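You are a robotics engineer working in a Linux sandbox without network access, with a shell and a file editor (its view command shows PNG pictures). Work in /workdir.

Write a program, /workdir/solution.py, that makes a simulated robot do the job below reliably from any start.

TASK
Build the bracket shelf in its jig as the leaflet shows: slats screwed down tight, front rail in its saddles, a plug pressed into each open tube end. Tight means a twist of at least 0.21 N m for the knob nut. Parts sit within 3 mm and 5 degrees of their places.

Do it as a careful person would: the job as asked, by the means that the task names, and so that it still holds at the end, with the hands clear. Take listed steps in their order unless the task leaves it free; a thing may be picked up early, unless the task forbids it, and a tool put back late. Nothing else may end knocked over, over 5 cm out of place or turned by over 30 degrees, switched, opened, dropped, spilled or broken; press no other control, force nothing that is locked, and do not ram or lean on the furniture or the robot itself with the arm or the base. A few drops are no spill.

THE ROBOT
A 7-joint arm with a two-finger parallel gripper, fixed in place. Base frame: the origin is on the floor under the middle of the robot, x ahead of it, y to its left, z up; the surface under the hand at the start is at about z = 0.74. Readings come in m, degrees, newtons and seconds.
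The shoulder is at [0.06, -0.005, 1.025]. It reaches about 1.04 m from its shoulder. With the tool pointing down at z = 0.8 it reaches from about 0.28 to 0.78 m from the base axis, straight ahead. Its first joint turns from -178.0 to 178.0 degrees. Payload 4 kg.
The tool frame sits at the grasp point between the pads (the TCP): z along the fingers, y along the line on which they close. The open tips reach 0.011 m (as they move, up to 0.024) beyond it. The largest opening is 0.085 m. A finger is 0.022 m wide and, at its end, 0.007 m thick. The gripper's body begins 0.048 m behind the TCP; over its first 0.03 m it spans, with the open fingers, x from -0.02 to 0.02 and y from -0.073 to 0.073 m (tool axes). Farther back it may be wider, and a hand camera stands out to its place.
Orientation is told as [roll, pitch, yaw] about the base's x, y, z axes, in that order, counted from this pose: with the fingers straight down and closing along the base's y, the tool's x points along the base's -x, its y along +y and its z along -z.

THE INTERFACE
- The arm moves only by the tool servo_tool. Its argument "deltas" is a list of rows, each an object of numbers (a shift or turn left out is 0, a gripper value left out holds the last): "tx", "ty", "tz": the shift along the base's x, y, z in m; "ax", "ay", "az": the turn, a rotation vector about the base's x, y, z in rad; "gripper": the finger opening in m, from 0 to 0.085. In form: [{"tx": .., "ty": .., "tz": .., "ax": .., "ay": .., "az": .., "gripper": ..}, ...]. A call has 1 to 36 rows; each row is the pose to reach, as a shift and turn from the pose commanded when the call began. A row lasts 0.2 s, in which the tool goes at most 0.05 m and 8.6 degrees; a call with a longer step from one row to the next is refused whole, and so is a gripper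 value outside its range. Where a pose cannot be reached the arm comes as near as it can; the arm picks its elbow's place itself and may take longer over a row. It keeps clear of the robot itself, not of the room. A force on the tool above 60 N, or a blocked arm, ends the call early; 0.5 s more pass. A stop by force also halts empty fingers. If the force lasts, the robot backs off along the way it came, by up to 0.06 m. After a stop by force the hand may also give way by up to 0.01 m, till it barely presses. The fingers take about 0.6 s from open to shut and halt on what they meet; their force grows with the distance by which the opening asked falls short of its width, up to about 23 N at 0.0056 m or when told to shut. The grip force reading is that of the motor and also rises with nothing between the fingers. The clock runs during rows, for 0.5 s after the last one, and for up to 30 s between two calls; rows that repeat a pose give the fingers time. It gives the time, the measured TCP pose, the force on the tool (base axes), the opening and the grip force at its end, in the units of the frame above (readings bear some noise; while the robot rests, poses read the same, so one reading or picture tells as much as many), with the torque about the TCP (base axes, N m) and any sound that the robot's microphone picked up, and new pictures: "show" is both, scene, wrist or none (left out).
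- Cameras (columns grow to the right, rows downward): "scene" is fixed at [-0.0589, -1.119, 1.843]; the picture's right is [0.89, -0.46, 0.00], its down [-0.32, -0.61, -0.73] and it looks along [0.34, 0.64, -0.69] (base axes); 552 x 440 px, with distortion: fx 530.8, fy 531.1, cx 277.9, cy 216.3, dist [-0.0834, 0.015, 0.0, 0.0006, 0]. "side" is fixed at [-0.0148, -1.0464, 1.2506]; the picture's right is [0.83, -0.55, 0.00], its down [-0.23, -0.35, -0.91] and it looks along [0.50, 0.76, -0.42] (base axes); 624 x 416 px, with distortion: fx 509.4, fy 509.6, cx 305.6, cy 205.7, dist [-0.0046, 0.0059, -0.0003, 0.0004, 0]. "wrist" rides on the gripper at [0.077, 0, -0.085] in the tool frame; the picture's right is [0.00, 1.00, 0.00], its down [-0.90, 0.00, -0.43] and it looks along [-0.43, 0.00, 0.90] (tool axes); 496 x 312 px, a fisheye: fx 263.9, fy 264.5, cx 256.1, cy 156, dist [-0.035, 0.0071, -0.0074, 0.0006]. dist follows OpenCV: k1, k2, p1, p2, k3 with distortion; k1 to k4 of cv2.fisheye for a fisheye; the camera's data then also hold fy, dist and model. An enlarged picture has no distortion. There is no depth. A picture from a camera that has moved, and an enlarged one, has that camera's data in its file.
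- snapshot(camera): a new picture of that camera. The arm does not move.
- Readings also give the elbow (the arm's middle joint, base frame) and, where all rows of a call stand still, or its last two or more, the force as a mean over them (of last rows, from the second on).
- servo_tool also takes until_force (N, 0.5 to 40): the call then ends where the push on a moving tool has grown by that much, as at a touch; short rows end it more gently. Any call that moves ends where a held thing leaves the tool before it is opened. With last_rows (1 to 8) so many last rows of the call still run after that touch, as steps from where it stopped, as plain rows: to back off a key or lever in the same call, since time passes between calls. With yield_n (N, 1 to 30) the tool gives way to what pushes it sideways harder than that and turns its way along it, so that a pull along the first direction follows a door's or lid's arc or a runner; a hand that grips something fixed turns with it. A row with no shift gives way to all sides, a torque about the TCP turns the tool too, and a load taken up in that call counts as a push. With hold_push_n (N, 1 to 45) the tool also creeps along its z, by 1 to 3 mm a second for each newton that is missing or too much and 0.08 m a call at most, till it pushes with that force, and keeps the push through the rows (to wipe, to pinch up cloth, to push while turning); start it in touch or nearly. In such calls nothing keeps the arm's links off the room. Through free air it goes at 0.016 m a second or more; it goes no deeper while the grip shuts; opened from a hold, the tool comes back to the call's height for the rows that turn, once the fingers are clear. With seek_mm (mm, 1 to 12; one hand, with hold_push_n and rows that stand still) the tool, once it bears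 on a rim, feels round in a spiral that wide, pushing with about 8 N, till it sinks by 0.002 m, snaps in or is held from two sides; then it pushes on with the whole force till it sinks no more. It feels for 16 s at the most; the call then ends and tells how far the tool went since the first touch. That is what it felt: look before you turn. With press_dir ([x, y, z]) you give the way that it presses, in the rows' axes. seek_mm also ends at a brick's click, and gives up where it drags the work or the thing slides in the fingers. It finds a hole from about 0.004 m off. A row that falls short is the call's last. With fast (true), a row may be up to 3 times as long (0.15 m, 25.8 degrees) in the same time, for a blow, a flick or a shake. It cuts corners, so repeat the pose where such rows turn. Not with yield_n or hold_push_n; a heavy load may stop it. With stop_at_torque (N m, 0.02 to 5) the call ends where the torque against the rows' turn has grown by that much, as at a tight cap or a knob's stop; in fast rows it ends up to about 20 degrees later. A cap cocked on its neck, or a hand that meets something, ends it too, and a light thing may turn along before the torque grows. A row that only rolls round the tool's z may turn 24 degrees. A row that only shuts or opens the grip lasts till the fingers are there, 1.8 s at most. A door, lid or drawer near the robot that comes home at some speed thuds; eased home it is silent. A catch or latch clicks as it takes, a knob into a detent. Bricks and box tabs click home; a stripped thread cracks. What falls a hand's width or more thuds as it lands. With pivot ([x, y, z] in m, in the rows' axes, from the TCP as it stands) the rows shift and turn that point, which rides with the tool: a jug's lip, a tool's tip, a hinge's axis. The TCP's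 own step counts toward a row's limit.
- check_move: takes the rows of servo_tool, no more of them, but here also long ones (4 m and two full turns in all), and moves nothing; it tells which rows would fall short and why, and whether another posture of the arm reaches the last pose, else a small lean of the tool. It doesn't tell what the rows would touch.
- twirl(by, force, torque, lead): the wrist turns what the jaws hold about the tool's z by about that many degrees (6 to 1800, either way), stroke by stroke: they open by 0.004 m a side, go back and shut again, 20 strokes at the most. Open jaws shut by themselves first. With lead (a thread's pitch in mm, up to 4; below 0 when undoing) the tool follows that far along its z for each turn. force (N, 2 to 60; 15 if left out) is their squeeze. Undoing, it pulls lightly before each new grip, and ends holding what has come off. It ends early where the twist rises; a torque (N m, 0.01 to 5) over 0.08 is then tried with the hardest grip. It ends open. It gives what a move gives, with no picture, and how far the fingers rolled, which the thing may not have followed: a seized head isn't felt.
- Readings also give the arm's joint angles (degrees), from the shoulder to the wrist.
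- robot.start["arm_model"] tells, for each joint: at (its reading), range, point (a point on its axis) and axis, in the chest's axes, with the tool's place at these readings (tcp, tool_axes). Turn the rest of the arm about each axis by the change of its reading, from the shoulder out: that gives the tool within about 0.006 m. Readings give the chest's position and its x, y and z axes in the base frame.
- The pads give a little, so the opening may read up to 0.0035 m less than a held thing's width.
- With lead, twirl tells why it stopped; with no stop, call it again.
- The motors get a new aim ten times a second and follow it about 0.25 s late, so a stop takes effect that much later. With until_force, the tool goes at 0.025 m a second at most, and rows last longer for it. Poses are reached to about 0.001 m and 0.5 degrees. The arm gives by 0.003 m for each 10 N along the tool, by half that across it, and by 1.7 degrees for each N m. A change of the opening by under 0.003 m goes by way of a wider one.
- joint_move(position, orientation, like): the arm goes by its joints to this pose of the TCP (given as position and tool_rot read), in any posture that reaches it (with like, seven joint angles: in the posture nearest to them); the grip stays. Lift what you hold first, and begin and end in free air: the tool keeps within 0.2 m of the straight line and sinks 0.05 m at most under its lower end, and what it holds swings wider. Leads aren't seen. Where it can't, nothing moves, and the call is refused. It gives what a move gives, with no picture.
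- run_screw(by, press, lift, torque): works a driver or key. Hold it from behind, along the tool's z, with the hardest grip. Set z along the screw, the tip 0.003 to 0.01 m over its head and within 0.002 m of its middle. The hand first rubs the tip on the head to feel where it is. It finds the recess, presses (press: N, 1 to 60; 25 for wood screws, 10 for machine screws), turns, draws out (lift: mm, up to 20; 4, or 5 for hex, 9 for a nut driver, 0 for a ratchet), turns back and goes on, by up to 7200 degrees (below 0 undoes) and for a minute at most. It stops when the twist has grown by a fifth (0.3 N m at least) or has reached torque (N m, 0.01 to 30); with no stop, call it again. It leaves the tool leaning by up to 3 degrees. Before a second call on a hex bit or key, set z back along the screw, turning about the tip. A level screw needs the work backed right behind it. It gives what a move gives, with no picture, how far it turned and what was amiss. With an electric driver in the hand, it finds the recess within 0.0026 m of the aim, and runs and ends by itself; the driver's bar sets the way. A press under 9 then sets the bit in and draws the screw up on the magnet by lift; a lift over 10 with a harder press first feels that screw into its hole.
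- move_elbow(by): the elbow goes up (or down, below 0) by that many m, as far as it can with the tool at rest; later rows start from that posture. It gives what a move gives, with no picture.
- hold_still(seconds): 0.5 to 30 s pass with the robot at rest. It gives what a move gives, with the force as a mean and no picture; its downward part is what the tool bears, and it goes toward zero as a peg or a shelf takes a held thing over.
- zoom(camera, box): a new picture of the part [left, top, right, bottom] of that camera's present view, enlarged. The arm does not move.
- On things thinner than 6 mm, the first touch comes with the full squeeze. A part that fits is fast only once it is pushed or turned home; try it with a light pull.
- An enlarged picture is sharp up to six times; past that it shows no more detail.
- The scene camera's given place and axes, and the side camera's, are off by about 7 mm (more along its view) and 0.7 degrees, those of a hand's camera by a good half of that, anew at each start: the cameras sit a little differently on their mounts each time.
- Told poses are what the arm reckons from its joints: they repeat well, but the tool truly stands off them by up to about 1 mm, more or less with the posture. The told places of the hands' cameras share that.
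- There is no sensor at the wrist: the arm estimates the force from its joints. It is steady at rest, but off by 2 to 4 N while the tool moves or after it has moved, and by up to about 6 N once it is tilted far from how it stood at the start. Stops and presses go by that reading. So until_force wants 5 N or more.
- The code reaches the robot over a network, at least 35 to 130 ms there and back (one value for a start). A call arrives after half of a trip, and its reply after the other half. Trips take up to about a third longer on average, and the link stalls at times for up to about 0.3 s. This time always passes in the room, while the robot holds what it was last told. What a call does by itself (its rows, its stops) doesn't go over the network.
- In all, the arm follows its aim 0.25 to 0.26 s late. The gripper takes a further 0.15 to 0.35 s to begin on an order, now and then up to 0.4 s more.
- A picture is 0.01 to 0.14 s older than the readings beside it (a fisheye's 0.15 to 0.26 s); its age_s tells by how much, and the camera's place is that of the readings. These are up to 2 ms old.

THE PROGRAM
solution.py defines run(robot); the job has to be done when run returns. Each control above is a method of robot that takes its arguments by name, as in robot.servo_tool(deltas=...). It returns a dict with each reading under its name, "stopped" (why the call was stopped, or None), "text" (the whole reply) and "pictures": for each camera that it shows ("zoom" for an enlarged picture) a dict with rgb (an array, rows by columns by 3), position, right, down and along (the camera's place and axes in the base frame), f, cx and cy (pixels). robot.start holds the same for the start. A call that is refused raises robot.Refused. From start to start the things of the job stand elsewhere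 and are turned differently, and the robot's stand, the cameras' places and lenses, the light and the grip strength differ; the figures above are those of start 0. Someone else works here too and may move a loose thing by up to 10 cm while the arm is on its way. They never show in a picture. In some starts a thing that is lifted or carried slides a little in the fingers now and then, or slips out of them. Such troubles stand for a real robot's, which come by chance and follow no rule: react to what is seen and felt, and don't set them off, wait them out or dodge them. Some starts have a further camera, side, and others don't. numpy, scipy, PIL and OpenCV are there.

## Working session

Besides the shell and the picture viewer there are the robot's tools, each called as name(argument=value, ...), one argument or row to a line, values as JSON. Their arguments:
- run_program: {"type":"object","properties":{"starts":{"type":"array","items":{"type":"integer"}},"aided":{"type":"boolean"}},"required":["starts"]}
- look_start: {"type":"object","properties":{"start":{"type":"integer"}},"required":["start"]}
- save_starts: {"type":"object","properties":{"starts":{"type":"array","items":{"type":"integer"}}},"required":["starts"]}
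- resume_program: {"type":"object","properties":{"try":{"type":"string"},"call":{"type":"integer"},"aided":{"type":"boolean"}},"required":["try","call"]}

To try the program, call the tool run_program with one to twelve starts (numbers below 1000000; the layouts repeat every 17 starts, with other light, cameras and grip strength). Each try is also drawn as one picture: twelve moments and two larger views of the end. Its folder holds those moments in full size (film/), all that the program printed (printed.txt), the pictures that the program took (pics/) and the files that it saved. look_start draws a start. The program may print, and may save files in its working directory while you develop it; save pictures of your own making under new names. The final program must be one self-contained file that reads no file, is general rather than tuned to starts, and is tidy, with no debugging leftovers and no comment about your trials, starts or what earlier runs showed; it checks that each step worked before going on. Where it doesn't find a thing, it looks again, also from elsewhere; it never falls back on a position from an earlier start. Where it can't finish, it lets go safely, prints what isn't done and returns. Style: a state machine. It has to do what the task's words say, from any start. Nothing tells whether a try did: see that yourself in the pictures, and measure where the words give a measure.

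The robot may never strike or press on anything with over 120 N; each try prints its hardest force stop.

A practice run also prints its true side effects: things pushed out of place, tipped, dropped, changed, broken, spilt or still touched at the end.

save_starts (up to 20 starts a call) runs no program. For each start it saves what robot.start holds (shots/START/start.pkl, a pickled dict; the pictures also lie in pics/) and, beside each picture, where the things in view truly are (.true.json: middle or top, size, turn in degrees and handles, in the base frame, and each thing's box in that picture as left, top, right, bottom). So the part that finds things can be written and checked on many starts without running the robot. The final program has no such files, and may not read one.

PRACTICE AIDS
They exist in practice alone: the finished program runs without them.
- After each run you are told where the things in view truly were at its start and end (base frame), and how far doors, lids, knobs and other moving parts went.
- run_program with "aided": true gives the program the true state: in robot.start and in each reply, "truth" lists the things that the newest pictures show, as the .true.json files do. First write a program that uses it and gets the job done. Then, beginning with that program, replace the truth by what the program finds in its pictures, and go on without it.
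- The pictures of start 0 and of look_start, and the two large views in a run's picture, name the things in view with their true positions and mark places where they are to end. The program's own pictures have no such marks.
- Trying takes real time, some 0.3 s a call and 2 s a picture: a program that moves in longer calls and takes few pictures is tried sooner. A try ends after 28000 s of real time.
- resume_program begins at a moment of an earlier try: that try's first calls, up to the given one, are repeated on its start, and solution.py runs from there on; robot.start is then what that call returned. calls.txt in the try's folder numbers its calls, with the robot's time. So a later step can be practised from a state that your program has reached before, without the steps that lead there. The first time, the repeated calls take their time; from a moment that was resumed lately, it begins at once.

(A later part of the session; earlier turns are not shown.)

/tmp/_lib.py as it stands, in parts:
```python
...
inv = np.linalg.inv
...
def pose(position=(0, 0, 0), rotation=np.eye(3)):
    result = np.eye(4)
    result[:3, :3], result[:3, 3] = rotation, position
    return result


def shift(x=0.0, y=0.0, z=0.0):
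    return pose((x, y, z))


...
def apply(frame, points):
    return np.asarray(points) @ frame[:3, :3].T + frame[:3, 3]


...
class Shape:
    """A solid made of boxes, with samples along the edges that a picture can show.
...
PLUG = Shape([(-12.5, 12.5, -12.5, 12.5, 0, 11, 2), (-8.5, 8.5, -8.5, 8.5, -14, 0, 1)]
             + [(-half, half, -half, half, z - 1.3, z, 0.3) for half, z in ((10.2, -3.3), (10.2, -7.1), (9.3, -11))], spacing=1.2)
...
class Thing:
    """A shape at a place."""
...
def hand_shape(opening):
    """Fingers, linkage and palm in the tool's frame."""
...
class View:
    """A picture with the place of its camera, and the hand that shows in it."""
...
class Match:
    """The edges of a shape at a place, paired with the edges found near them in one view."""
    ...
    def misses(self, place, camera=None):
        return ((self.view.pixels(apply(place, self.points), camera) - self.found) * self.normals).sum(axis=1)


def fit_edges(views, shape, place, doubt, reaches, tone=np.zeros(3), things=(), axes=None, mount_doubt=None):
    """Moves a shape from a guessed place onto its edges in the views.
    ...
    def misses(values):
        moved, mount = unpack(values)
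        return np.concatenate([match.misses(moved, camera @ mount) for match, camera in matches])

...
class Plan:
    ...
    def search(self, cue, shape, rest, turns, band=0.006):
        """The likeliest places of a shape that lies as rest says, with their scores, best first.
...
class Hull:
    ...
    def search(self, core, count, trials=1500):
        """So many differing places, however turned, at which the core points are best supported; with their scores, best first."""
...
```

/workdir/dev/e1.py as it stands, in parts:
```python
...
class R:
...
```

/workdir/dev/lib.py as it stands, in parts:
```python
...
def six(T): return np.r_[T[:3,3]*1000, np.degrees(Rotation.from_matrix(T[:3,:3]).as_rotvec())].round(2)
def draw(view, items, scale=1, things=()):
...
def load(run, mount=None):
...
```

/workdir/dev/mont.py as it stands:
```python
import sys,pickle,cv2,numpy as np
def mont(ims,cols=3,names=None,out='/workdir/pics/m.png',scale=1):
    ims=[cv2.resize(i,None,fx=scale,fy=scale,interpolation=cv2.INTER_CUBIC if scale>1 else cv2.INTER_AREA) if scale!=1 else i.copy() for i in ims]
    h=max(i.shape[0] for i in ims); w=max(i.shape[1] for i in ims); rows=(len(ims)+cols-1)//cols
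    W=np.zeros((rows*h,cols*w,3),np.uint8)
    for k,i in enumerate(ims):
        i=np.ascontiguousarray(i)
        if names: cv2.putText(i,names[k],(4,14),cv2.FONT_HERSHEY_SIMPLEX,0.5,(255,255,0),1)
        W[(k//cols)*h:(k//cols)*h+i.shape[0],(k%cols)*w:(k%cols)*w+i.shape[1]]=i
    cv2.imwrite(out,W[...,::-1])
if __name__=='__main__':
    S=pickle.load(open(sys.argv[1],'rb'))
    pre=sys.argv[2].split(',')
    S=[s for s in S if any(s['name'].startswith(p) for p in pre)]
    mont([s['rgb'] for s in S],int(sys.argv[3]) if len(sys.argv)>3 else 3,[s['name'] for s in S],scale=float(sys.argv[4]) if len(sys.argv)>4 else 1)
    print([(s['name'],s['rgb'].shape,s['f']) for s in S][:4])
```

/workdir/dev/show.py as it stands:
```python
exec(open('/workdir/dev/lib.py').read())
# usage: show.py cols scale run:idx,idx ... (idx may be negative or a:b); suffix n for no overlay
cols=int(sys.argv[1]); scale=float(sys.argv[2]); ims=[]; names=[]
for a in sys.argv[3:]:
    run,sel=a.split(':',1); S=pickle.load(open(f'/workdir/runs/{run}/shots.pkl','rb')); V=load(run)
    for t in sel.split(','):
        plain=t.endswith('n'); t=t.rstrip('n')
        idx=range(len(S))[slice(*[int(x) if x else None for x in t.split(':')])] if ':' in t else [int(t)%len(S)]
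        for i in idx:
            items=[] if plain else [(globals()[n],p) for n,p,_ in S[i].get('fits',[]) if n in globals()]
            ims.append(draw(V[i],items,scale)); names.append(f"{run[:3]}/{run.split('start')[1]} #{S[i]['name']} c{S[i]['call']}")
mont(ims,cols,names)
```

resume_program(
  try="036_start2",
  call=126,
)

```text
start 2: the program ran to its end; ended at 251 s after 54 calls; force stops 0; side effects: shelf plug1 is still touched; picture: runs/041_start2/film.png
truly, at the start (base frame, m): shelf bracket middle [0.127, -0.634, 0.752], turned 135.0 degrees; shelf bracket middle [-0.008, -0.657, 0.752], turned -52.0 degrees; pine slat middle [0.417, -0.188, 0.747], turned -39.0 degrees; pine slat middle [0.55, -0.168, 0.747], turned -46.0 degrees; front rail middle [0.604, -0.084, 0.752], turned -44.0 degrees; knob nut middle [0.128, -0.343, 0.75], turned 138.0 degrees; knob nut middle [0.036, -0.435, 0.75], turned 53.0 degrees; knob nut middle [0.12, -0.284, 0.75], turned 131.0 degrees; knob nut middle [0.069, -0.729, 0.75], turned -127.0 degrees; tube plug middle [0.611, 0.062, 0.758], turned -135.0 degrees; tube plug middle [0.571, 0.023, 0.758], turned -135.0 degrees; tube plug middle [0.653, 0.02, 0.758], turned -135.0 degrees; tube plug middle [0.614, -0.02, 0.758], turned -135.0 degrees; tube plug middle [0.696, -0.023, 0.758], turned -135.0 degrees; tube plug middle [0.656, -0.062, 0.758], turned -135.0 degrees
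truly, at the end (base frame, m): shelf bracket middle [0.362, -0.281, 0.866], turned -135.0 degrees; shelf bracket middle [0.207, -0.437, 0.866], turned -135.0 degrees; pine slat middle [0.417, -0.188, 0.747], turned -39.0 degrees; pine slat middle [0.55, -0.168, 0.747], turned -46.0 degrees; front rail middle [0.604, -0.084, 0.752], turned -44.0 degrees; knob nut middle [0.128, -0.343, 0.75], turned 138.0 degrees; knob nut middle [0.036, -0.435, 0.75], turned 53.0 degrees; knob nut middle [0.12, -0.284, 0.75], turned 131.0 degrees; knob nut middle [0.069, -0.729, 0.75], turned -127.0 degrees; tube plug middle [0.611, 0.062, 0.758], turned -135.0 degrees; tube plug middle [0.442, -0.361, 0.958], turned 135.0 degrees; tube plug middle [0.653, 0.02, 0.758], turned -135.0 degrees; tube plug middle [0.614, -0.02, 0.758], turned -135.0 degrees; tube plug middle [0.696, -0.023, 0.758], turned -135.0 degrees; tube plug middle [0.656, -0.062, 0.758], turned -135.0 degrees
24.8  
open cmd [  0.    0.  -17.7] p [  0.7  -1.1 -17.7] F [ 0.6 -0.7  0.2] w 40.8  
shut cmd [  0.    0.  -17.7] p [  0.4  -0.8 -17.6] F [ 1.3 -0.1  0.4] w 24.8  
pull cmd [  0.    0.  -16.7] p [  0.3  -0.9 -17.4] F [ 1.4 -0.4 -1.8] w 24.8  
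pull cmd [  0.    0.  -15.7] p [  0.4  -0.6 -15.8] F [ 1.1 -0.1 -1.7] w 24.8 heard: pop 
out cmd [  0.   0. -10.] p [ 0.3 -0.5 -9.7] F [ 1.5 -0.9 -1.4] w 24.8  
press 20 cmd [  0.   0. -20.] p [  0.5  -0.5 -17.6] F [1.1 0.  4.6] w 24.8 heard: snap 
unload cmd [  0.    0.  -17.6] p [  0.5  -0.5 -17.6] F [ 1.9 -1.1  0.4] w 24.8  
open cmd [  0.    0.  -17.6] p [  0.5  -0.5 -17.6] F [ 1.4 -1.   0.1] w 40.8  
shut cmd [  0.    0.  -17.6] p [  0.5  -0.5 -17.5] F [ 1.1 -0.3 -0. ] w 24.8  
pull cmd [  0.    0.  -16.6] p [  0.5  -0.8 -14.7] F [ 1.2 -0.1 -1.9] w 24.8 heard: pop 
out cmd [  0.   0. -10.] p [ 0.7 -0.6 -9.9] F [0.8 0.  0.3] w 24.8  
press 20 cmd [  0.   0. -20.] p [  0.4  -0.6 -17.5] F [0.6 1.3 4.7] w 24.8 heard: snap 
unload cmd [  0.    0.  -17.5] p [  0.4  -0.6 -17.5] F [1.5 0.4 0.6] w 24.8  
open cmd [  0.    0.  -17.5] p [  0.4  -0.6 -17.6] F [1.  0.4 0.1] w 40.8  
shut cmd [  0.    0.  -17.5] p [  0.4  -0.6 -17.5] F [ 0.9  0.4 -0.1] w 24.8  
pull cmd [  0.    0.  -16.5] p [  0.4  -0.6 -17.2] F [ 0.7 -0.1 -1.6] w 24.8  
pull cmd [  0.    0.  -15.5] p [  0.5  -0.6 -15.3] F [ 1.8 -1.3  0.3] w 24.8 heard: pop 
out cmd [  0.   0. -10.] p [ 0.2 -0.4 -9.9] F [ 1.3 -0.9 -1.1] w 24.8  
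press 22 cmd [  0.   0. -22.] p [  0.5  -0.8 -17.4] F [0.2 2.3 8.3] w 24.8 heard: snap 
unload cmd [  0.    0.  -17.4] p [  0.6  -0.8 -17.4] F [1.5 1.1 1.2] w 24.8  
open cmd [  0.    0.  -17.4] p [  0.7  -0.9 -17.4] F [1.2 0.7 0.6] w 40.8  
shut cmd [  0.    0.  -17.4] p [  0.7  -0.9 -17.4] F [ 1.5  0.2 -0.1] w 24.8  
pull cmd [  0.    0.  -16.4] p [  0.7  -0.9 -17.2] F [ 1.7  0.5 -2.3] w 24.8  
pull cmd [  0.    0.  -15.4] p [  0.8  -0.8 -15.6] F [2.1 0.1 0.6] w 24.8 heard: pop 
out cmd [  0.   0. -10.] p [ 0.6 -0.6 -9.9] F [ 1.6 -0.6 -2.1] w 24.8  
press 24 cmd [  0.   0. -24.] p [  0.6  -0.9 -17.6] F [ 0.   1.  11.3] w 24.8 heard: snap 
unload cmd [  0.    0.  -17.6] p [  0.6  -0.9 -17.6] F [ 1.3 -0.6  1.3] w 24.8  
open cmd [  0.    0.  -17.6] p [  0.6  -0.9 -17.7] F [ 1.1 -0.7  0.7] w 40.8  
shut cmd [  0.    0.  -17.6] p [  0.6  -0.9 -17.6] F [ 1.2 -0.8  0.6] w 24.8  
pull cmd [  0.    0.  -16.6] p [  0.8  -0.9 -14.2] F [ 2.7 -0.8 -1. ] w 24.8 heard: pop 
out cmd [  0.   0. -10.] p [ 0.3 -1.  -9.7] F [ 1.4  0.1 -0.5] w 24.8
```

```bash
cd /workdir; head -26 runs/041_start2/printed.txt
```

```text
in cmd [  0.   0. -14.] p [  0.6  -0.8 -13.9] F [ 1.7 -0.6  0.8] w 24.8  
push cmd [  0.   0. -15.] p [  0.6  -0.5 -15. ] F [1.2 0.  1.2] w 24.8  
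push cmd [  0.    0.  -15.5] p [  0.6  -0.5 -14.9] F [ 1.1 -0.1  0.6] w 24.8  
push cmd [  0.   0. -16.] p [  0.7  -0.5 -15.9] F [ 1.4 -0.8  0.5] w 24.8  
push cmd [  0.    0.  -16.5] p [  0.8  -0.5 -15.8] F [ 1.3 -0.5  0.3] w 24.8  
push cmd [  0.   0. -17.] p [  0.7  -0.6 -16.7] F [ 1.1 -0.9  1.9] w 24.8  
push cmd [  0.    0.  -17.5] p [  0.7  -0.6 -16.7] F [ 1.  -0.8  1.9] w 24.8  
push cmd [  0.   0. -18.] p [  0.7  -0.6 -16.8] F [ 0.5 -0.5  3.2] w 24.8  
push cmd [  0.    0.  -18.5] p [  0.5  -0.5 -17.7] F [0.2 0.1 3.4] w 24.8 heard: snap 
unload cmd [  0.    0.  -17.7] p [  0.5  -0.6 -17.7] F [ 0.6 -0.4  0.7] w 24.8  
open cmd [  0.    0.  -17.7] p [  0.5  -0.5 -17.8] F [ 0.8 -0.8 -0.3] w 40.8  
shut cmd [  0.    0.  -17.7] p [  0.4  -0.6 -17.7] F [ 0.5 -1.4  0.3] w 24.8  
pull cmd [  0.    0.  -16.7] p [  0.5  -0.6 -16.7] F [0.6 0.5 0.5] w 24.8 heard: pop 
out cmd [  0.   0. -10.] p [  0.9  -0.8 -10.2] F [ 0.3  0.  -1.3] w 24.8  
press 19 cmd [  0.   0. -19.] p [  0.6  -0.6 -17.4] F [ 1.1 -0.5  2.3] w 24.8 heard: snap 
unload cmd [  0.    0.  -17.4] p [  0.7  -0.7 -17.4] F [ 1.5 -0.6 -0.9] w 24.8  
open cmd [  0.    0.  -17.4] p [  0.8  -0.8 -17.4] F [ 1.9  0.  -0.2] w 40.8  
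shut cmd [  0.    0.  -17.4] p [  0.9  -0.8 -17.5] F [ 2.6 -0.2 -0.2] w 24.8  
pull cmd [  0.    0.  -16.4] p [  0.8  -0.8 -17.2] F [ 1.8  0.3 -2.1] w 24.8  
pull cmd [  0.    0.  -15.4] p [  0.8  -1.1 -15.3] F [ 1.7 -0.8 -0.5] w 24.8 heard: pop 
out cmd [  0.   0. -10.] p [  0.5  -0.9 -10.1] F [ 1.6 -0.7 -0.6] w 24.8  
press 19 cmd [  0.   0. -19.] p [  0.7  -1.  -17.7] F [ 1.7 -1.6  2.3] w 24.8 heard: snap 
unload cmd [  0.    0.  -17.7] p [  0.7  -1.1 -17.7] F [ 1.1 -1.   0.5] w 24.8  
open cmd [  0.    0.  -17.7] p [  0.7  -1.1 -17.7] F [ 0.6 -0.7  0.2] w 40.8  
shut cmd [  0.    0.  -17.7] p [  0.4  -0.8 -17.6] F [ 1.3 -0.1  0.4] w 24.8  
pull cmd [  0.    0.  -16.7] p [  0.3  -0.9 -17.4] F [ 1.4 -0.4 -1.8] w 24.8  
```

```bash
cd /workdir; python3 - <<'E'
import re,glob,numpy as np
for f in sorted(glob.glob('runs/03[678]*/log.txt')+glob.glob('runs/040*/log.txt')):
    A=open(f).read().splitlines()
    def P(l):
        p=np.array(re.search(r'p=\[(.*?)\]',l).group(1).split(),float); F=np.array(re.search(r'F=\[(.*?)\]',l).group(1).split(),float); return p,F
    for i,l in enumerate(A):
        if 'snap' in l and re.match(r'\s+\[\d+\]',l):
            js=[k for k in range(i-4,i+1) if "'until_force': 6" in A[k]]
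            if not js: continue
            j=js[-1]; p0,F0=P(A[j-1]); p1,F1=P(A[j]); p2,_=P(A[i+1]); d=p2-p0
            if abs(d[2])>10: continue
            a=np.round(np.arctan2(d[1],d[0])/(np.pi/4))*np.pi/4; w=np.array([np.cos(a),np.sin(a),0]); R=np.array([w,np.cross([0,0,1],w),[0,0,1]])
            fits=[re.sub(r'\s+',' ',x) for x in A[j-14:j] if 'fit ' in x]
            best=max([x for x in fits if 'PLUG' in x][-7:],key=lambda x:float(x.split()[-1])+0.08*(x==fits[0]))
            print(f[5:16],'z0',p0[2],'stop',(R@(p1-p0)).round(1),'end',(R@d).round(1),'|',len(fits),best[10:],fits[-1][13:36])
E
```

```text
036_start2/ z0 958.1 stop [ 7.6  0.1 -0.5] end [22.   0.9 -1.2] | 8 [-1.86 0.36 -0.39 -0.05 -1.44 -0.02] 0.88 [ 0.24 0.3 -0.36 -0. -0
036_start2/ z0 955.9 stop [ 7.8 -0.1 -0.7] end [21.7 -0.2 -1.9] | 8 [-2.12 0.36 2.06 -0.01 2.53 -0.08] 0.93 [ 0.02 0.04 -0.19 -0. -
036_start3/ z0 952.5 stop [18.   0.7  0.1] end [18.7  0.4 -0.1] | 2 [-0.24 0.13 0.03 -0.01 -0.57 -0.2 ] 0.94 [ 0.23 0.16 -0.38 -0. 0
036_start3/ z0 952.8 stop [18.5 -0.1  0.3] end [19.5 -0.4  0.1] | 3 [-0.23 0.15 0.18 -0. -0.26 -0.19] 0.83 [ 0.59 0.34 -0.22 -0. 0
036_start4/ z0 954.0 stop [17.5  0.1 -0.2] end [18.6 -1.1 -0.9] | 2 [-0.22 0.11 0.55 0.01 1.36 -0.12] 0.89 [ 0.33 0.69 0.01 0. -0.
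036_start4/ z0 953.6 stop [18.   0.1 -0.4] end [19.2  0.1 -0.1] | 3 [-0.04 0.1 0.52 -0.01 1.14 -0.07] 0.87 [ 0.16 0.4 -0.09 0. -0.
040_start1/ z0 954.8 stop [ 5.5  0.4 -0.4] end [19.5 -0.4 -1.8] | 2 [-1.07 0.05 0.59 0.01 1.86 -0.04] 0.96 [ 1.68 0.59 0.76 0. 0. 
040_start1/ z0 953.5 stop [17.7 -0.1 -0.8] end [20.1 -0.3 -0.6] | 2 [-1.07 0.02 0.17 -0.04 1.52 -0.05] 0.83 [ 0.44 -1.34 -0.45 0. 0
040_start13 z0 954.0 stop [17.7  0.2 -0.5] end [18.7 -0.2 -0.5] | 2 [-0.43 0.23 0.07 -0.06 -0.19 0.08] 0.88 [ 0.23 -0.1 -0.24 0. 0.
040_start13 z0 954.3 stop [ 4.8  0.1 -1.2] end [19.   0.3 -1.7] | 2 [-0.47 0.13 0.56 -0.01 1.64 -0.21] 0.94 [1.62 0.32 0.91 0. 0. 0
040_start14 z0 957.6 stop [ 8.3 -0.6 -0.1] end [22.6 -1.7 -3.7] | 8 [-2.3 0.28 2.61 0.01 2.4 -0.03] 0.95 [ 1.11 0.71 0.4 -0. 0. 
040_start14 z0 953.6 stop [17.9 -0.1 -0.4] end [17.9 -0.1 -0.4] | 2 [ 0.12 0.37 0.51 -0.02 0.83 0.19] 0.9 [ 0.99 0.32 -0.01 -0. 0
040_start8/ z0 954.8 stop [ 4.7  0.  -1.2] end [19.  -0.1 -1.1] | 3 [-0.54 0.09 0.6 -0.02 1.54 -0.1 ] 0.92 [ 1.01 0.33 0.76 0. 0. 
040_start8/ z0 953.8 stop [6.9 0.6 0.1] end [21.1  0.4 -1.1] | 3 [-1.31 0.11 0.55 -0.01 1.3 -0.18] 0.95 [ 0.38 -0.16 -0.15 0. 0
```

```bash
cd /workdir; cat dev/lib.py | head -50; cat > /tmp/a.py <<'E'
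exec(open('/workdir/dev/lib.py').read())
import glob
H=[]
for r in sorted(glob.glob('runs/036*')+glob.glob('runs/040*')):
    run=r[5:]; S=pickle.load(open(r+'/shots.pkl','rb')); V=load(run)
    for i,s in enumerate(S):
        f=s.get('fits',[])
        if len(f)>1 and f[0][0]=='PLUG' and f[-1][0] in('RAIL','BRACKET'):
            H.append((run,i,V[i],f[0][2],s['tool'],f[-1][0],f[-1][2],abs(f[0][2][2,2])<0.5))
pickle.dump([(a,b,c.picture,c.camera,c.hand.place,*d) for a,b,c,*d in H],open('/tmp/H.pkl','wb'))
print([(h[0][:3]+h[0][9:],h[1]) for h in H if h[-1]])
ims=[]
for h in H:
    if (h[0],h[1]) in (('040_start14',59),('040_start8',63)):
        v=h[2]; v2=View(dict(v.picture,rgb=np.clip((v.picture['rgb']/255.)**0.5*330,0,255).astype(np.uint8)),v.camera,v.hand)
        im=draw(v2,[(PLUG,h[3])],3); ims.append(im[40:940,360:1160])
mont(ims,2,['a','b'])
E
python3 /tmp/a.py
```

```text
import glob, pickle, json, time, sys
src = "".join(open(f).read() for f in sorted(glob.glob('/workdir/src/[a-z]_*.py')))
open('/tmp/_lib.py','w').write(src)
exec(compile(src, '/tmp/_lib.py', 'exec'))
np.set_printoptions(precision=4, suppress=True, linewidth=170)
sys.path.insert(0,'/workdir/dev')
from mont import mont
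def start(k): return pickle.load(open(f'/workdir/shots/{k}/start.pkl','rb'))
def truth(k):
    seen=[]
    for f in glob.glob(f'/workdir/shots/{k}/pics/*.true.json'):
        for t in json.load(open(f))['things']:
            if not any(s['name']==t['name'] and s['centre']==t['centre'] for s in seen): seen.append(t)
    return seen
def xyh(T): return np.r_[T[:3,3]*1000, heading(T)].round(2)
def six(T): return np.r_[T[:3,3]*1000, np.degrees(Rotation.from_matrix(T[:3,:3]).as_rotvec())].round(2)
def draw(view, items, scale=1, things=()):
    im=np.ascontiguousarray(view.picture['rgb'])
    if scale!=1: im=cv2.resize(im,None,fx=scale,fy=scale,interpolation=cv2.INTER_CUBIC)
    else: im=im.copy()
    for shape,place in items:
        m=Match(view,shape,place,0.001,np.zeros(3),things)
        if m.count:
            for u in ((view.pixels(apply(place,m.points))+0.5)*scale-0.5).round().astype(int):
                if 0<=u[0]<im.shape[1] and 0<=u[1]<im.shape[0]: im[u[1],u[0]]=(0,255,0)
    return im
def load(run, mount=None):
    S=pickle.load(open(f'/workdir/runs/{run}/shots.pkl','rb')); V=[]
    for s in S:
        if 'tool' in s:
            cam=s['camera'] if mount is None else s['camera']@inv(s['mount'])@mount
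            v=View(s['picture'],cam,Thing(hand_shape(s['opening']+0.002),s['tool'])); v.tool=s['tool']; v.opening=s['opening']
        else: v=View(s['picture'],s['camera'])
        v.name=s['name']; V.append(v)
    return V
def coarse(run):
    l=[l for l in open(f'/workdir/runs/{run}/printed.txt') if l.startswith('coarse')][0]
    a=[float(x) for x in l.split('[')[1].split(']')[0].split()]
    return shift(*np.array(a[:3])*MM)@turn('z',a[3])
def edge_report(items, shape, reach=2.5, tone=np.zeros(3), least=8):
    """items: (view, place). Prints per straight edge the median outward miss in mm."""
    groups={}
    for vi,(view,place) in enumerate(items):
        m=Match(view,shape,place,reach*MM,tone,())
        if m.count<5: continue
        from scipy.spatial import cKDTree
        e=shape.edges[m.index]
        d=norm(view.camera[:3,3]-apply(place,m.points),axis=1)
        miss=-m.misses(place)/view.focal[0]*d*1000
        for row,x,c,imp in zip(e,miss,m.clear,m.importance):
[('0362', 27), ('0362', 31), ('0363', 27), ('0363', 31), ('0364', 27), ('0364', 31), ('0401', 28), ('0401', 32), ('04013', 28), ('04013', 32), ('04013', 128), ('04013', 159), ('04014', 29), ('04014', 33), ('04014', 59), ('04014', 78), ('04014', 97), ('04014', 116), ('0408', 33), ('0408', 37), ('0408', 63), ('0408', 82), ('0408', 101), ('0408', 120)]
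```

View /workdir/pics/m.png

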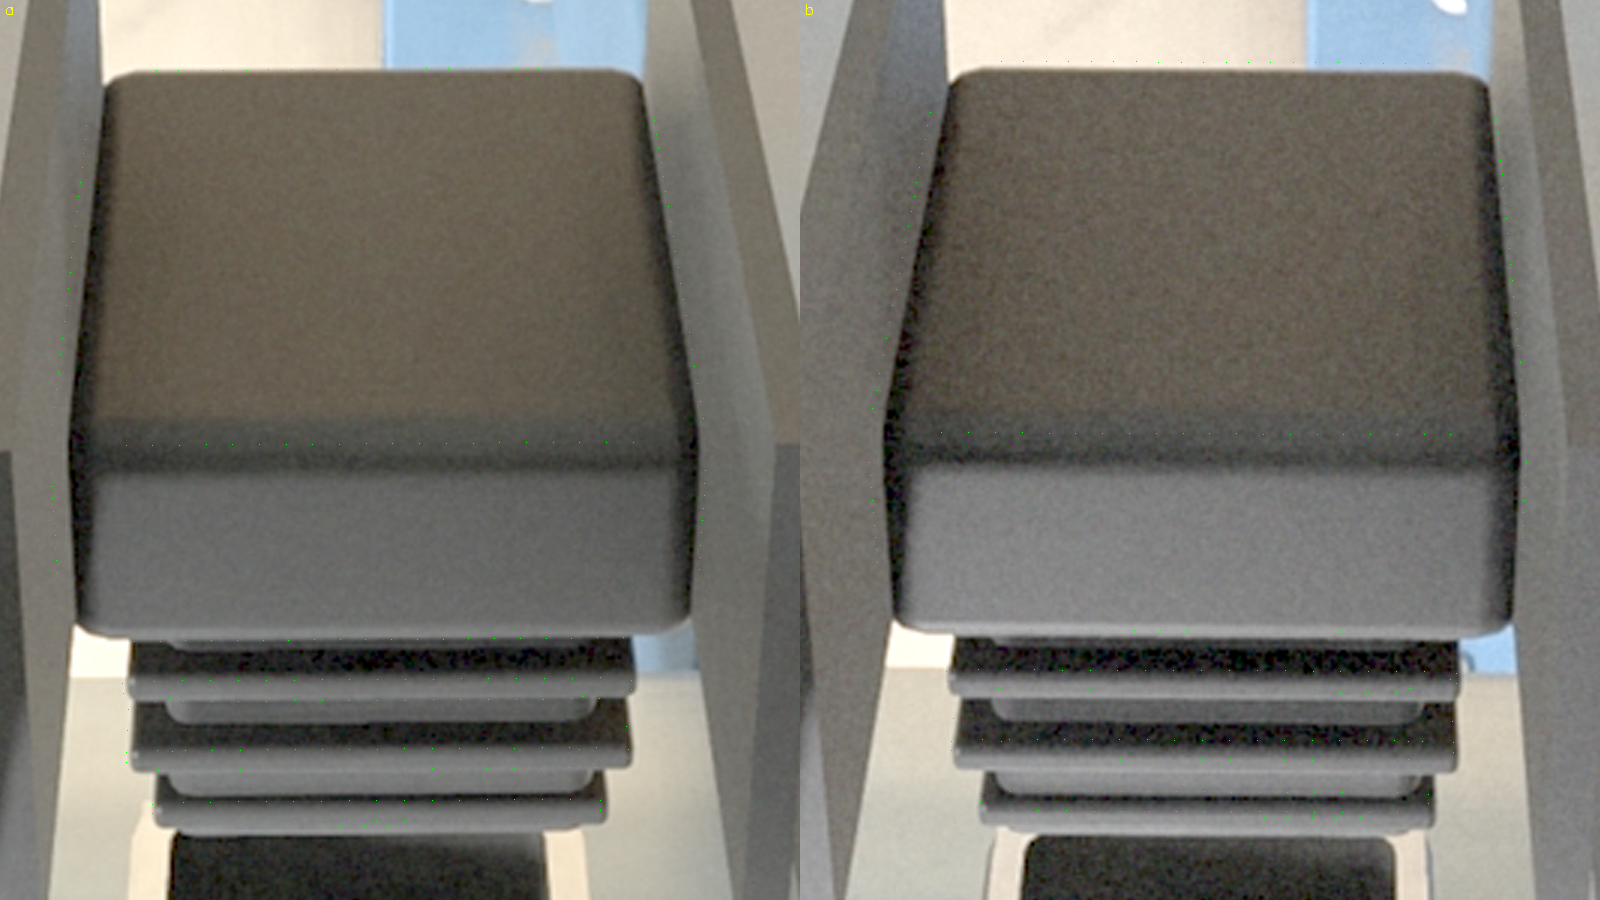

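```bash
cd /workdir; cat > /tmp/b.py <<'E'
exec(open('/workdir/dev/lib.py').read())
H=pickle.load(open('/tmp/H.pkl','rb'))
def mk(cap=12.5,r=2,top=11,ribs=((10.2,-3.3),(10.2,-7.1),(9.3,-11)),stem=8.5,th=1.3):
    return Shape([(-cap,cap,-cap,cap,0,top,r),(-stem,stem,-stem,stem,-14,0,1)]+[(-h,h,-h,h,z-th,z,0.3) for h,z in ribs],spacing=1.2)
def views(side):
    for run,i,pic,cam,hp,exp,tool,tn,tp,s in H:
        if s==side: yield run,i,View(pic,cam,Thing(hand_shape(0.0268),hp)),exp,tool,tn,tp
def free(P,side,show=False):
    out=[]
    for run,i,v,exp,tool,*_ in views(side):
        pads=tool@shift(z=0.015)
        p,a,_=fit_edges([v],P,exp,(4,0.5,4,0.5,3,1),(3,2,1,0.7,0.7),axes=pads)
        out.append(np.r_[six(inv(pads)@p@inv(exp)@pads)[[0,1,2,4]],a])
        if show: print(run,i,out[-1].round(2))
    out=np.array(out); return np.median(out,0).round(2),out.std(0).round(2)
if __name__=='__main__':
  for cap,r in ((12.5,2),(12.3,2),(12.2,2),(12.1,2),(12.2,1.5),(12.5,3)):
    print(cap,r,'side',*free(mk(cap,r),True),'top',*free(mk(cap,r),False))
E
python3 /tmp/b.py
```

```text
12.5 2 side [-2.09  0.14  1.99  1.83  0.93] [0.58 0.1  0.77 2.21 0.08] top [0.12 0.23 0.08 0.65 0.89] [0.61 0.07 0.72 0.91 0.05]
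12.3 2 side [-1.1   0.18  0.54  2.19  0.94] [0.53 0.06 0.68 1.84 0.04] top [ 0.82  0.2  -0.94 -0.16  0.9 ] [0.64 0.08 0.68 0.91 0.04]
12.2 2 side [-0.42  0.18 -0.09  2.49  0.9 ] [0.54 0.05 0.68 1.77 0.04] top [ 1.12  0.2  -1.42 -0.52  0.9 ] [0.66 0.08 0.69 0.9  0.04]
12.1 2 side [ 0.26  0.2  -0.63  2.56  0.88] [0.51 0.04 0.7  1.6  0.05] top [ 1.31  0.22 -1.65 -0.92  0.9 ] [0.67 0.06 0.65 0.86 0.04]
12.2 1.5 side [-0.59  0.19  0.56  1.33  0.93] [0.52 0.05 0.67 1.93 0.04] top [ 0.42  0.22 -0.42  0.38  0.9 ] [0.64 0.06 0.52 0.92 0.04]
12.5 3 side [-1.04  0.14  1.08  1.83  0.82] [0.62 0.1  0.68 2.1  0.05] top [ 0.64  0.16  0.78 -0.9   0.84] [0.91 0.19 1.24 0.99 0.04]
```

```bash
cd /workdir; cat > /tmp/c.py <<'E'
__name__='x'
exec(open('/tmp/b.py').read())
VS={s:list(views(s)) for s in (True,False)}
def ev(P):
    res={}
    for s in VS:
        out=[]
        for run,i,v,exp,tool,*_ in VS[s][::1 if s else 2]:
            pads=tool@shift(z=0.015)
            p,a,_=fit_edges([v],P,exp,(4,0.5,4,0.5,3,1),(3,2,1,0.7),axes=pads)
            m=Match(v,P,p,0.7*MM,np.zeros(3),()); r=np.minimum(np.abs(m.misses(p)/m.scale/MM),0.3)
            out.append(np.r_[six(inv(pads)@p@inv(exp)@pads)[[0,1,2,4]],a,(r*m.importance).sum()/m.importance.sum()])
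        res[s]=np.array(out)
    return res
def build(x): return mk(x[0],x[1],x[2],((x[3],x[5]),(x[3],x[6]),(x[4],x[7])),x[8],x[9])
def cost(x):
    r=ev(build(x)); return sum(o[:,5].mean()+0.01*np.abs(o[:,2]).mean()+0.003*np.abs(o[:,3]).mean() for o in r.values())
x=np.array([12.2,1.5,11,10.2,9.3,-3.3,-7.1,-11,8.5,1.3]); best=cost(x); print(best)
t=time.time()
for st in (0.25,0.12):
  for k in range(len(x)):
    for sg in (1,-1):
        ok=False
        while time.time()-t<480:
            y=x.copy(); y[k]+=sg*st*(0.5 if k in(0,3,4) else 1); c=cost(y)
            if c<best-1e-4: x,best,ok=y,c,True
            else: break
        if ok: break
  print(x,best)
for s,o in ev(build(x)).items(): print(s,np.median(o,0).round(2),o.std(0).round(2))
E
timeout 570 python3 /tmp/c.py
```

```text
0.2922680432286199
[ 12.2     1.     10.75   10.2     9.425  -3.3    -7.1   -11.      8.75    1.55 ] 0.2668759315952518
[ 12.14    0.64   10.63   10.2     9.425  -3.18   -6.98  -10.88    8.87    1.67 ] 0.24036368425084853
True [-0.7   0.2   0.98  0.44  0.88  0.13] [0.48 0.04 0.64 2.14 0.04 0.02]
False [-0.16  0.21  0.31  0.36  0.88  0.09] [0.36 0.05 0.49 0.2  0.04 0.01]
```

```bash
cd /workdir; cat > /tmp/c.py <<'E'
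__name__='x'
exec(open('/tmp/b.py').read())
P=mk(12.15,1.2,10.8,((10.2,-3.2),(10.2,-7.0),(9.4,-10.9)),8.6,1.5)
print(*free(P,False)); print(*free(P,True))
for run,i,v,exp,tool,tn,tp in views(True):
    pads=tool@shift(z=0.015); s=''
    for d in ((1.5,0.5,0.4,0.5,1,1),(4,0.5,3,0.5,4,1)):
        p,a,_=fit_edges([v],P,exp,d,(3,2,1,0.7),axes=pads)
        s+=f" {six(inv(pads)@p@inv(exp)@pads)[[0,2,4]].round(1)} {a:.2f} tip {(apply(p,[0,0,-0.013])-apply(exp,[0,0,-0.013]))[2]*1e3:.1f} |"
    sh=globals()[tn]
    ax=pose(tp[:3,3],tp[:3,:3])
    for d in ((2,2,0.7),(2,2,0.1),(3,3,3)):
        p,a,_=fit_edges([v],sh,tp,(*d,0,0,0),(4,3,1.5,0.7),things=[Thing(P,exp)],axes=ax)
        s+=f" {six(inv(ax)@p@inv(tp)@ax)[[0,2]].round(1)} {a:.2f}"
    print(run[2]+run[9:],i,tn[:2],s)
E
timeout 570 python3 /tmp/c.py
```

```text
[ 0.35  0.22 -0.45  0.16  0.9 ] [0.69 0.04 0.67 0.53 0.04]
[-0.44  0.19  0.56  1.42  0.9 ] [0.5  0.05 0.65 2.08 0.04]
62 27 BR  [1.6 0.3 1.7] 0.71 tip -1.1 | [-0.8  2.4  2. ] 0.83 tip -3.4 | [0.9 0.7] 0.94 [1.8 0. ] 0.96 [0.3 1.2] 0.94
62 31 BR  [-0.2  0.4  0.7] 0.76 tip -0.7 | [-0.6  0.6  3.1] 0.96 tip -2.0 | [ 0.  -0.2] 1.00 [-0.2 -0. ] 1.00 [ 0.1 -0.3] 1.00
63 27 BR  [-0.3  0.2 -0.6] 0.94 tip 0.1 | [-0.8  0.7 -1.3] 0.94 tip -0.1 | [ 0.2 -0.4] 1.00 [-0.2 -0. ] 1.00 [ 0.6 -0.6] 1.00
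63 31 BR  [-0.1  0.2 -0.7] 0.91 tip 0.2 | [-0.3  0.6 -1.8] 0.91 tip 0.3 | [ 0.6 -0.2] 0.99 [ 0.3 -0. ] 0.99 [ 0.8 -0.4] 0.99
64 27 BR  [0.2 0.2 1. ] 0.89 tip -0.7 | [0.3 0.1 2.9] 0.84 tip -1.5 | [0.3 0. ] 1.00 [0.3 0. ] 1.00 [ 0.4 -0. ] 1.00
64 31 BR  [0.5 0.1 0.1] 0.75 tip -0.1 | [ 0.5 -0.1  3.9] 0.87 tip -1.7 | [ 0.1 -0.1] 1.00 [ 0. -0.] 1.00 [0.3 1.4] 0.97
01 28 BR  [-0.1  0.4  1.1] 0.83 tip -0.9 | [-0.8  0.3  3.2] 0.99 tip -1.7 | [1.7 0.8] 0.97 [ 0.5 -0. ] 0.99 [1.2 1.1] 0.97
01 32 BR  [-0.6 -0.1 -0.2] 0.89 tip 0.2 | [-1.1  0.2  3.7] 0.97 tip -1.8 | [ 0.4 -0.4] 1.00 [-0.2 -0. ] 1.00 [ 0.8 -0.7] 1.00
013 28 BR  [-0.1 -0.1 -0.5] 0.89 tip 0.4 | [ 0.1 -0.2 -0.9] 0.88 tip 0.7 | [ 0.2 -0.2] 1.00 [-0.1 -0. ] 0.99 [ 0.4 -0.4] 1.00
013 32 BR  [0.8 0.2 0.9] 0.73 tip -0.6 | [ 0.7 -0.6  3.3] 0.87 tip -1.0 | [1.6 0.9] 0.98 [2.9 0. ] 0.98 [0.9 1.5] 0.98
013 128 RA  [ 0.  -0.2 -0.7] 0.89 tip 0.5 | [ 0.2 -0.3 -1.1] 0.90 tip 0.8 | [-3.1  0. ] 0.94 [-3.1 -0. ] 0.96 [-3.4 -0.1] 0.94
013 159 RA  [ 0.1 -0.3 -0.5] 0.88 tip 0.6 | [ 0.5 -0.6 -1.2] 0.89 tip 1.2 | [-2.5  0. ] 0.42 [-2.2  0. ] 0.42 [-7.6 -1.1] 0.74
014 29 BR  [-0.2  0.5  1. ] 0.89 tip -1.0 | [-0.8  1.1  2.9] 0.95 tip -2.5 | [1.1 0.4] 0.94 [1.6 0. ] 0.94 [0.9 0.6] 0.94
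014 33 BR  [0.2 0.3 0.1] 0.74 tip -0.4 | [-0.7  1.1  3.9] 0.94 tip -2.9 | [1. 0.] 1.00 [1. 0.] 1.00 [ 1. -0.] 1.00
014 59 RA  [-0.   0.1 -0.7] 0.89 tip 0.2 | [-0.5  0.6 -1.5] 0.89 tip 0.0 | [-3.2 -0.1] 1.00 [-3. -0.] 1.00 [-3.4 -0.3] 1.00
014 78 RA  [-0.   0.2 -0.5] 0.87 tip 0.1 | [-0.6  0.8 -1. ] 0.87 tip -0.4 | [0.2 0. ] 0.25 [0.2 0. ] 0.25 [0.9 0.7] 0.27
014 97 RA  [-0.2  0.2 -0.7] 0.89 tip 0.2 | [-0.6  0.6 -1.2] 0.89 tip -0.1 | [0.3 0. ] 0.24 [0.2 0. ] 0.21 [ 1.3 -0.1] 0.28
014 116 RA  [-0.4  0.2 -1. ] 0.89 tip 0.2 | [-1.   0.9 -1.8] 0.88 tip -0.1 | [-0.1 -0. ] 0.26 [-0. -0.] 0.26 [-0.5 -0.4] 0.25
08 33 BR  [0.4 0.3 1. ] 0.91 tip -0.8 | [-0.   0.1  3. ] 0.96 tip -1.5 | [1.  0.8] 0.97 [2. 0.] 0.97 [0.4 1.2] 0.97
08 37 BR  [-0.2  0.2  0.6] 0.92 tip -0.5 | [-0.6 -0.1  2.5] 0.96 tip -1.0 | [ 0.4 -0.2] 0.97 [ 0.2 -0. ] 0.97 [ 0.5 -0.2] 0.97
08 63 RA  [-0.2 -0.  -0.6] 0.96 tip 0.3 | [-0.2 -0.  -1.7] 0.90 tip 0.8 | [-4.5 -0.2] 0.98 [-4.4 -0. ] 0.99 [-4.9 -0.4] 0.99
08 82 RA  [0.  0.3 0.7] 0.93 tip -0.7 | [-0.2  0.6  1.2] 0.93 tip -1.1 | [0.1 0.1] 0.31 [0.1 0. ] 0.31 [-0.4  1.6] 0.34
08 101 RA  [-0.   0.3  0.7] 0.94 tip -0.6 | [-0.4  0.7  1.4] 0.94 tip -1.3 | [-1.2  0.1] 0.26 [-1. -0.] 0.27 [-0.4  1.8] 0.34
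08 120 RA  [0.4 0.3 0.2] 0.96 tip -0.4 | [-0.1  0.8  1.5] 0.94 tip -1.5 | [0. 0.] 0.34 [-0.  0.] 0.34 [-0.5  1. ] 0.31
```

```bash
cd /workdir; python3 - <<'E'
exec(open('/workdir/dev/lib.py').read())
ims=[];n=[]
for r,k in (('031_start0',6),('032_start0',3),('034_start0',2)):
    try: S=pickle.load(open(f'runs/{r}/shots.pkl','rb'))
    except Exception as e: print(e); continue
    print(r,[s.get('call') for s in S])
    for s in S[-k:]: ims.append(cv2.resize(s['rgb'],(380,380))); n.append(f"{r[:3]} {s.get('call')}")
mont(ims,4,n)
E
```

```text
031_start0 [334, 339, 343, 347, 352, 356, 358]
032_start0 [340, 344, 348, 353, 357, 362]
034_start0 [339, 348]
```

View /workdir/pics/m.png

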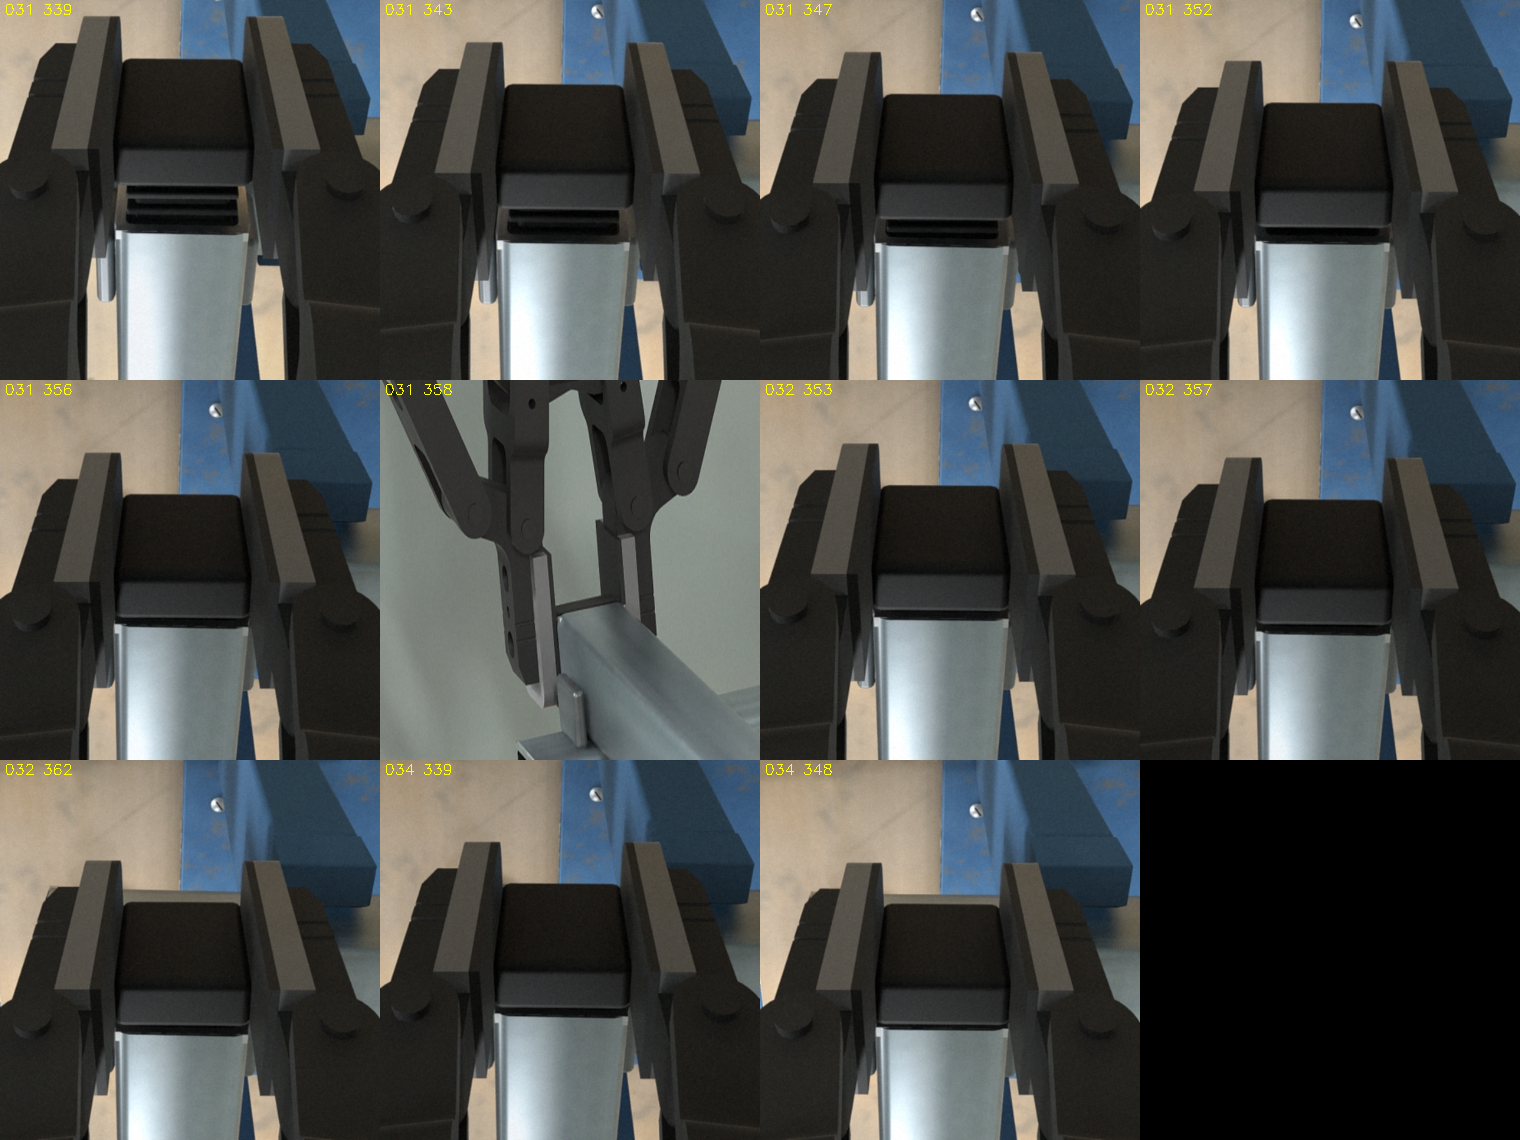

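```bash
cd /workdir; grep -B3 "== RECOVER" runs/040_start13/log.txt | grep -E "fit|share" | head -6; grep IDENT runs/040_start13/log.txt | head -5 | cut -c1-150; python3 dev/show.py 4 0.8 040_start13:$(python3 -c "
import pickle
S=pickle.load(open('runs/040_start13/shots.pkl','rb')); print(','.join(str(i) for i,s in enumerate(S) if s['call'] in (312,509,577,494)))")
```

```text
  fit KNOB [-0.56 -0.62 -0.03 -0.    0.   12.6 ] 0.04
  fit PLUG [-0.28  0.21 -0.12 -0.   -0.   -0.24] 0.66
  share plug 1 0.3
  fit PLUG [-0.84 -0.67  0.06 -0.   -0.   -0.36] 0.65
  share plug 1 0.3
  IDENTIFY knob False from [ 374. -485.  750.] to [ 390. -487.  760.] up [ 0.12 -0.67 -0.74] shots 59 62
  IDENTIFY knob True from [ 303. -485.  752.] to [ 302. -484.  751.] up [ 0.06 -0.01  1.  ] shots 62 65
  IDENTIFY plug False from [622.  35. 753.] to [622.  34. 758.] up [-0.8  0.   0.6] shots 112 115
  IDENTIFY plug False from [ 539. -639.  754.] to [ 537. -611.  762.] up [-0.39 -0.41  0.83] shots 115 117
  IDENTIFY plug False from [ 567. -681.  755.] to [ 538. -673.  756.] up [ 0.74  0.61 -0.28] shots 117 119
```

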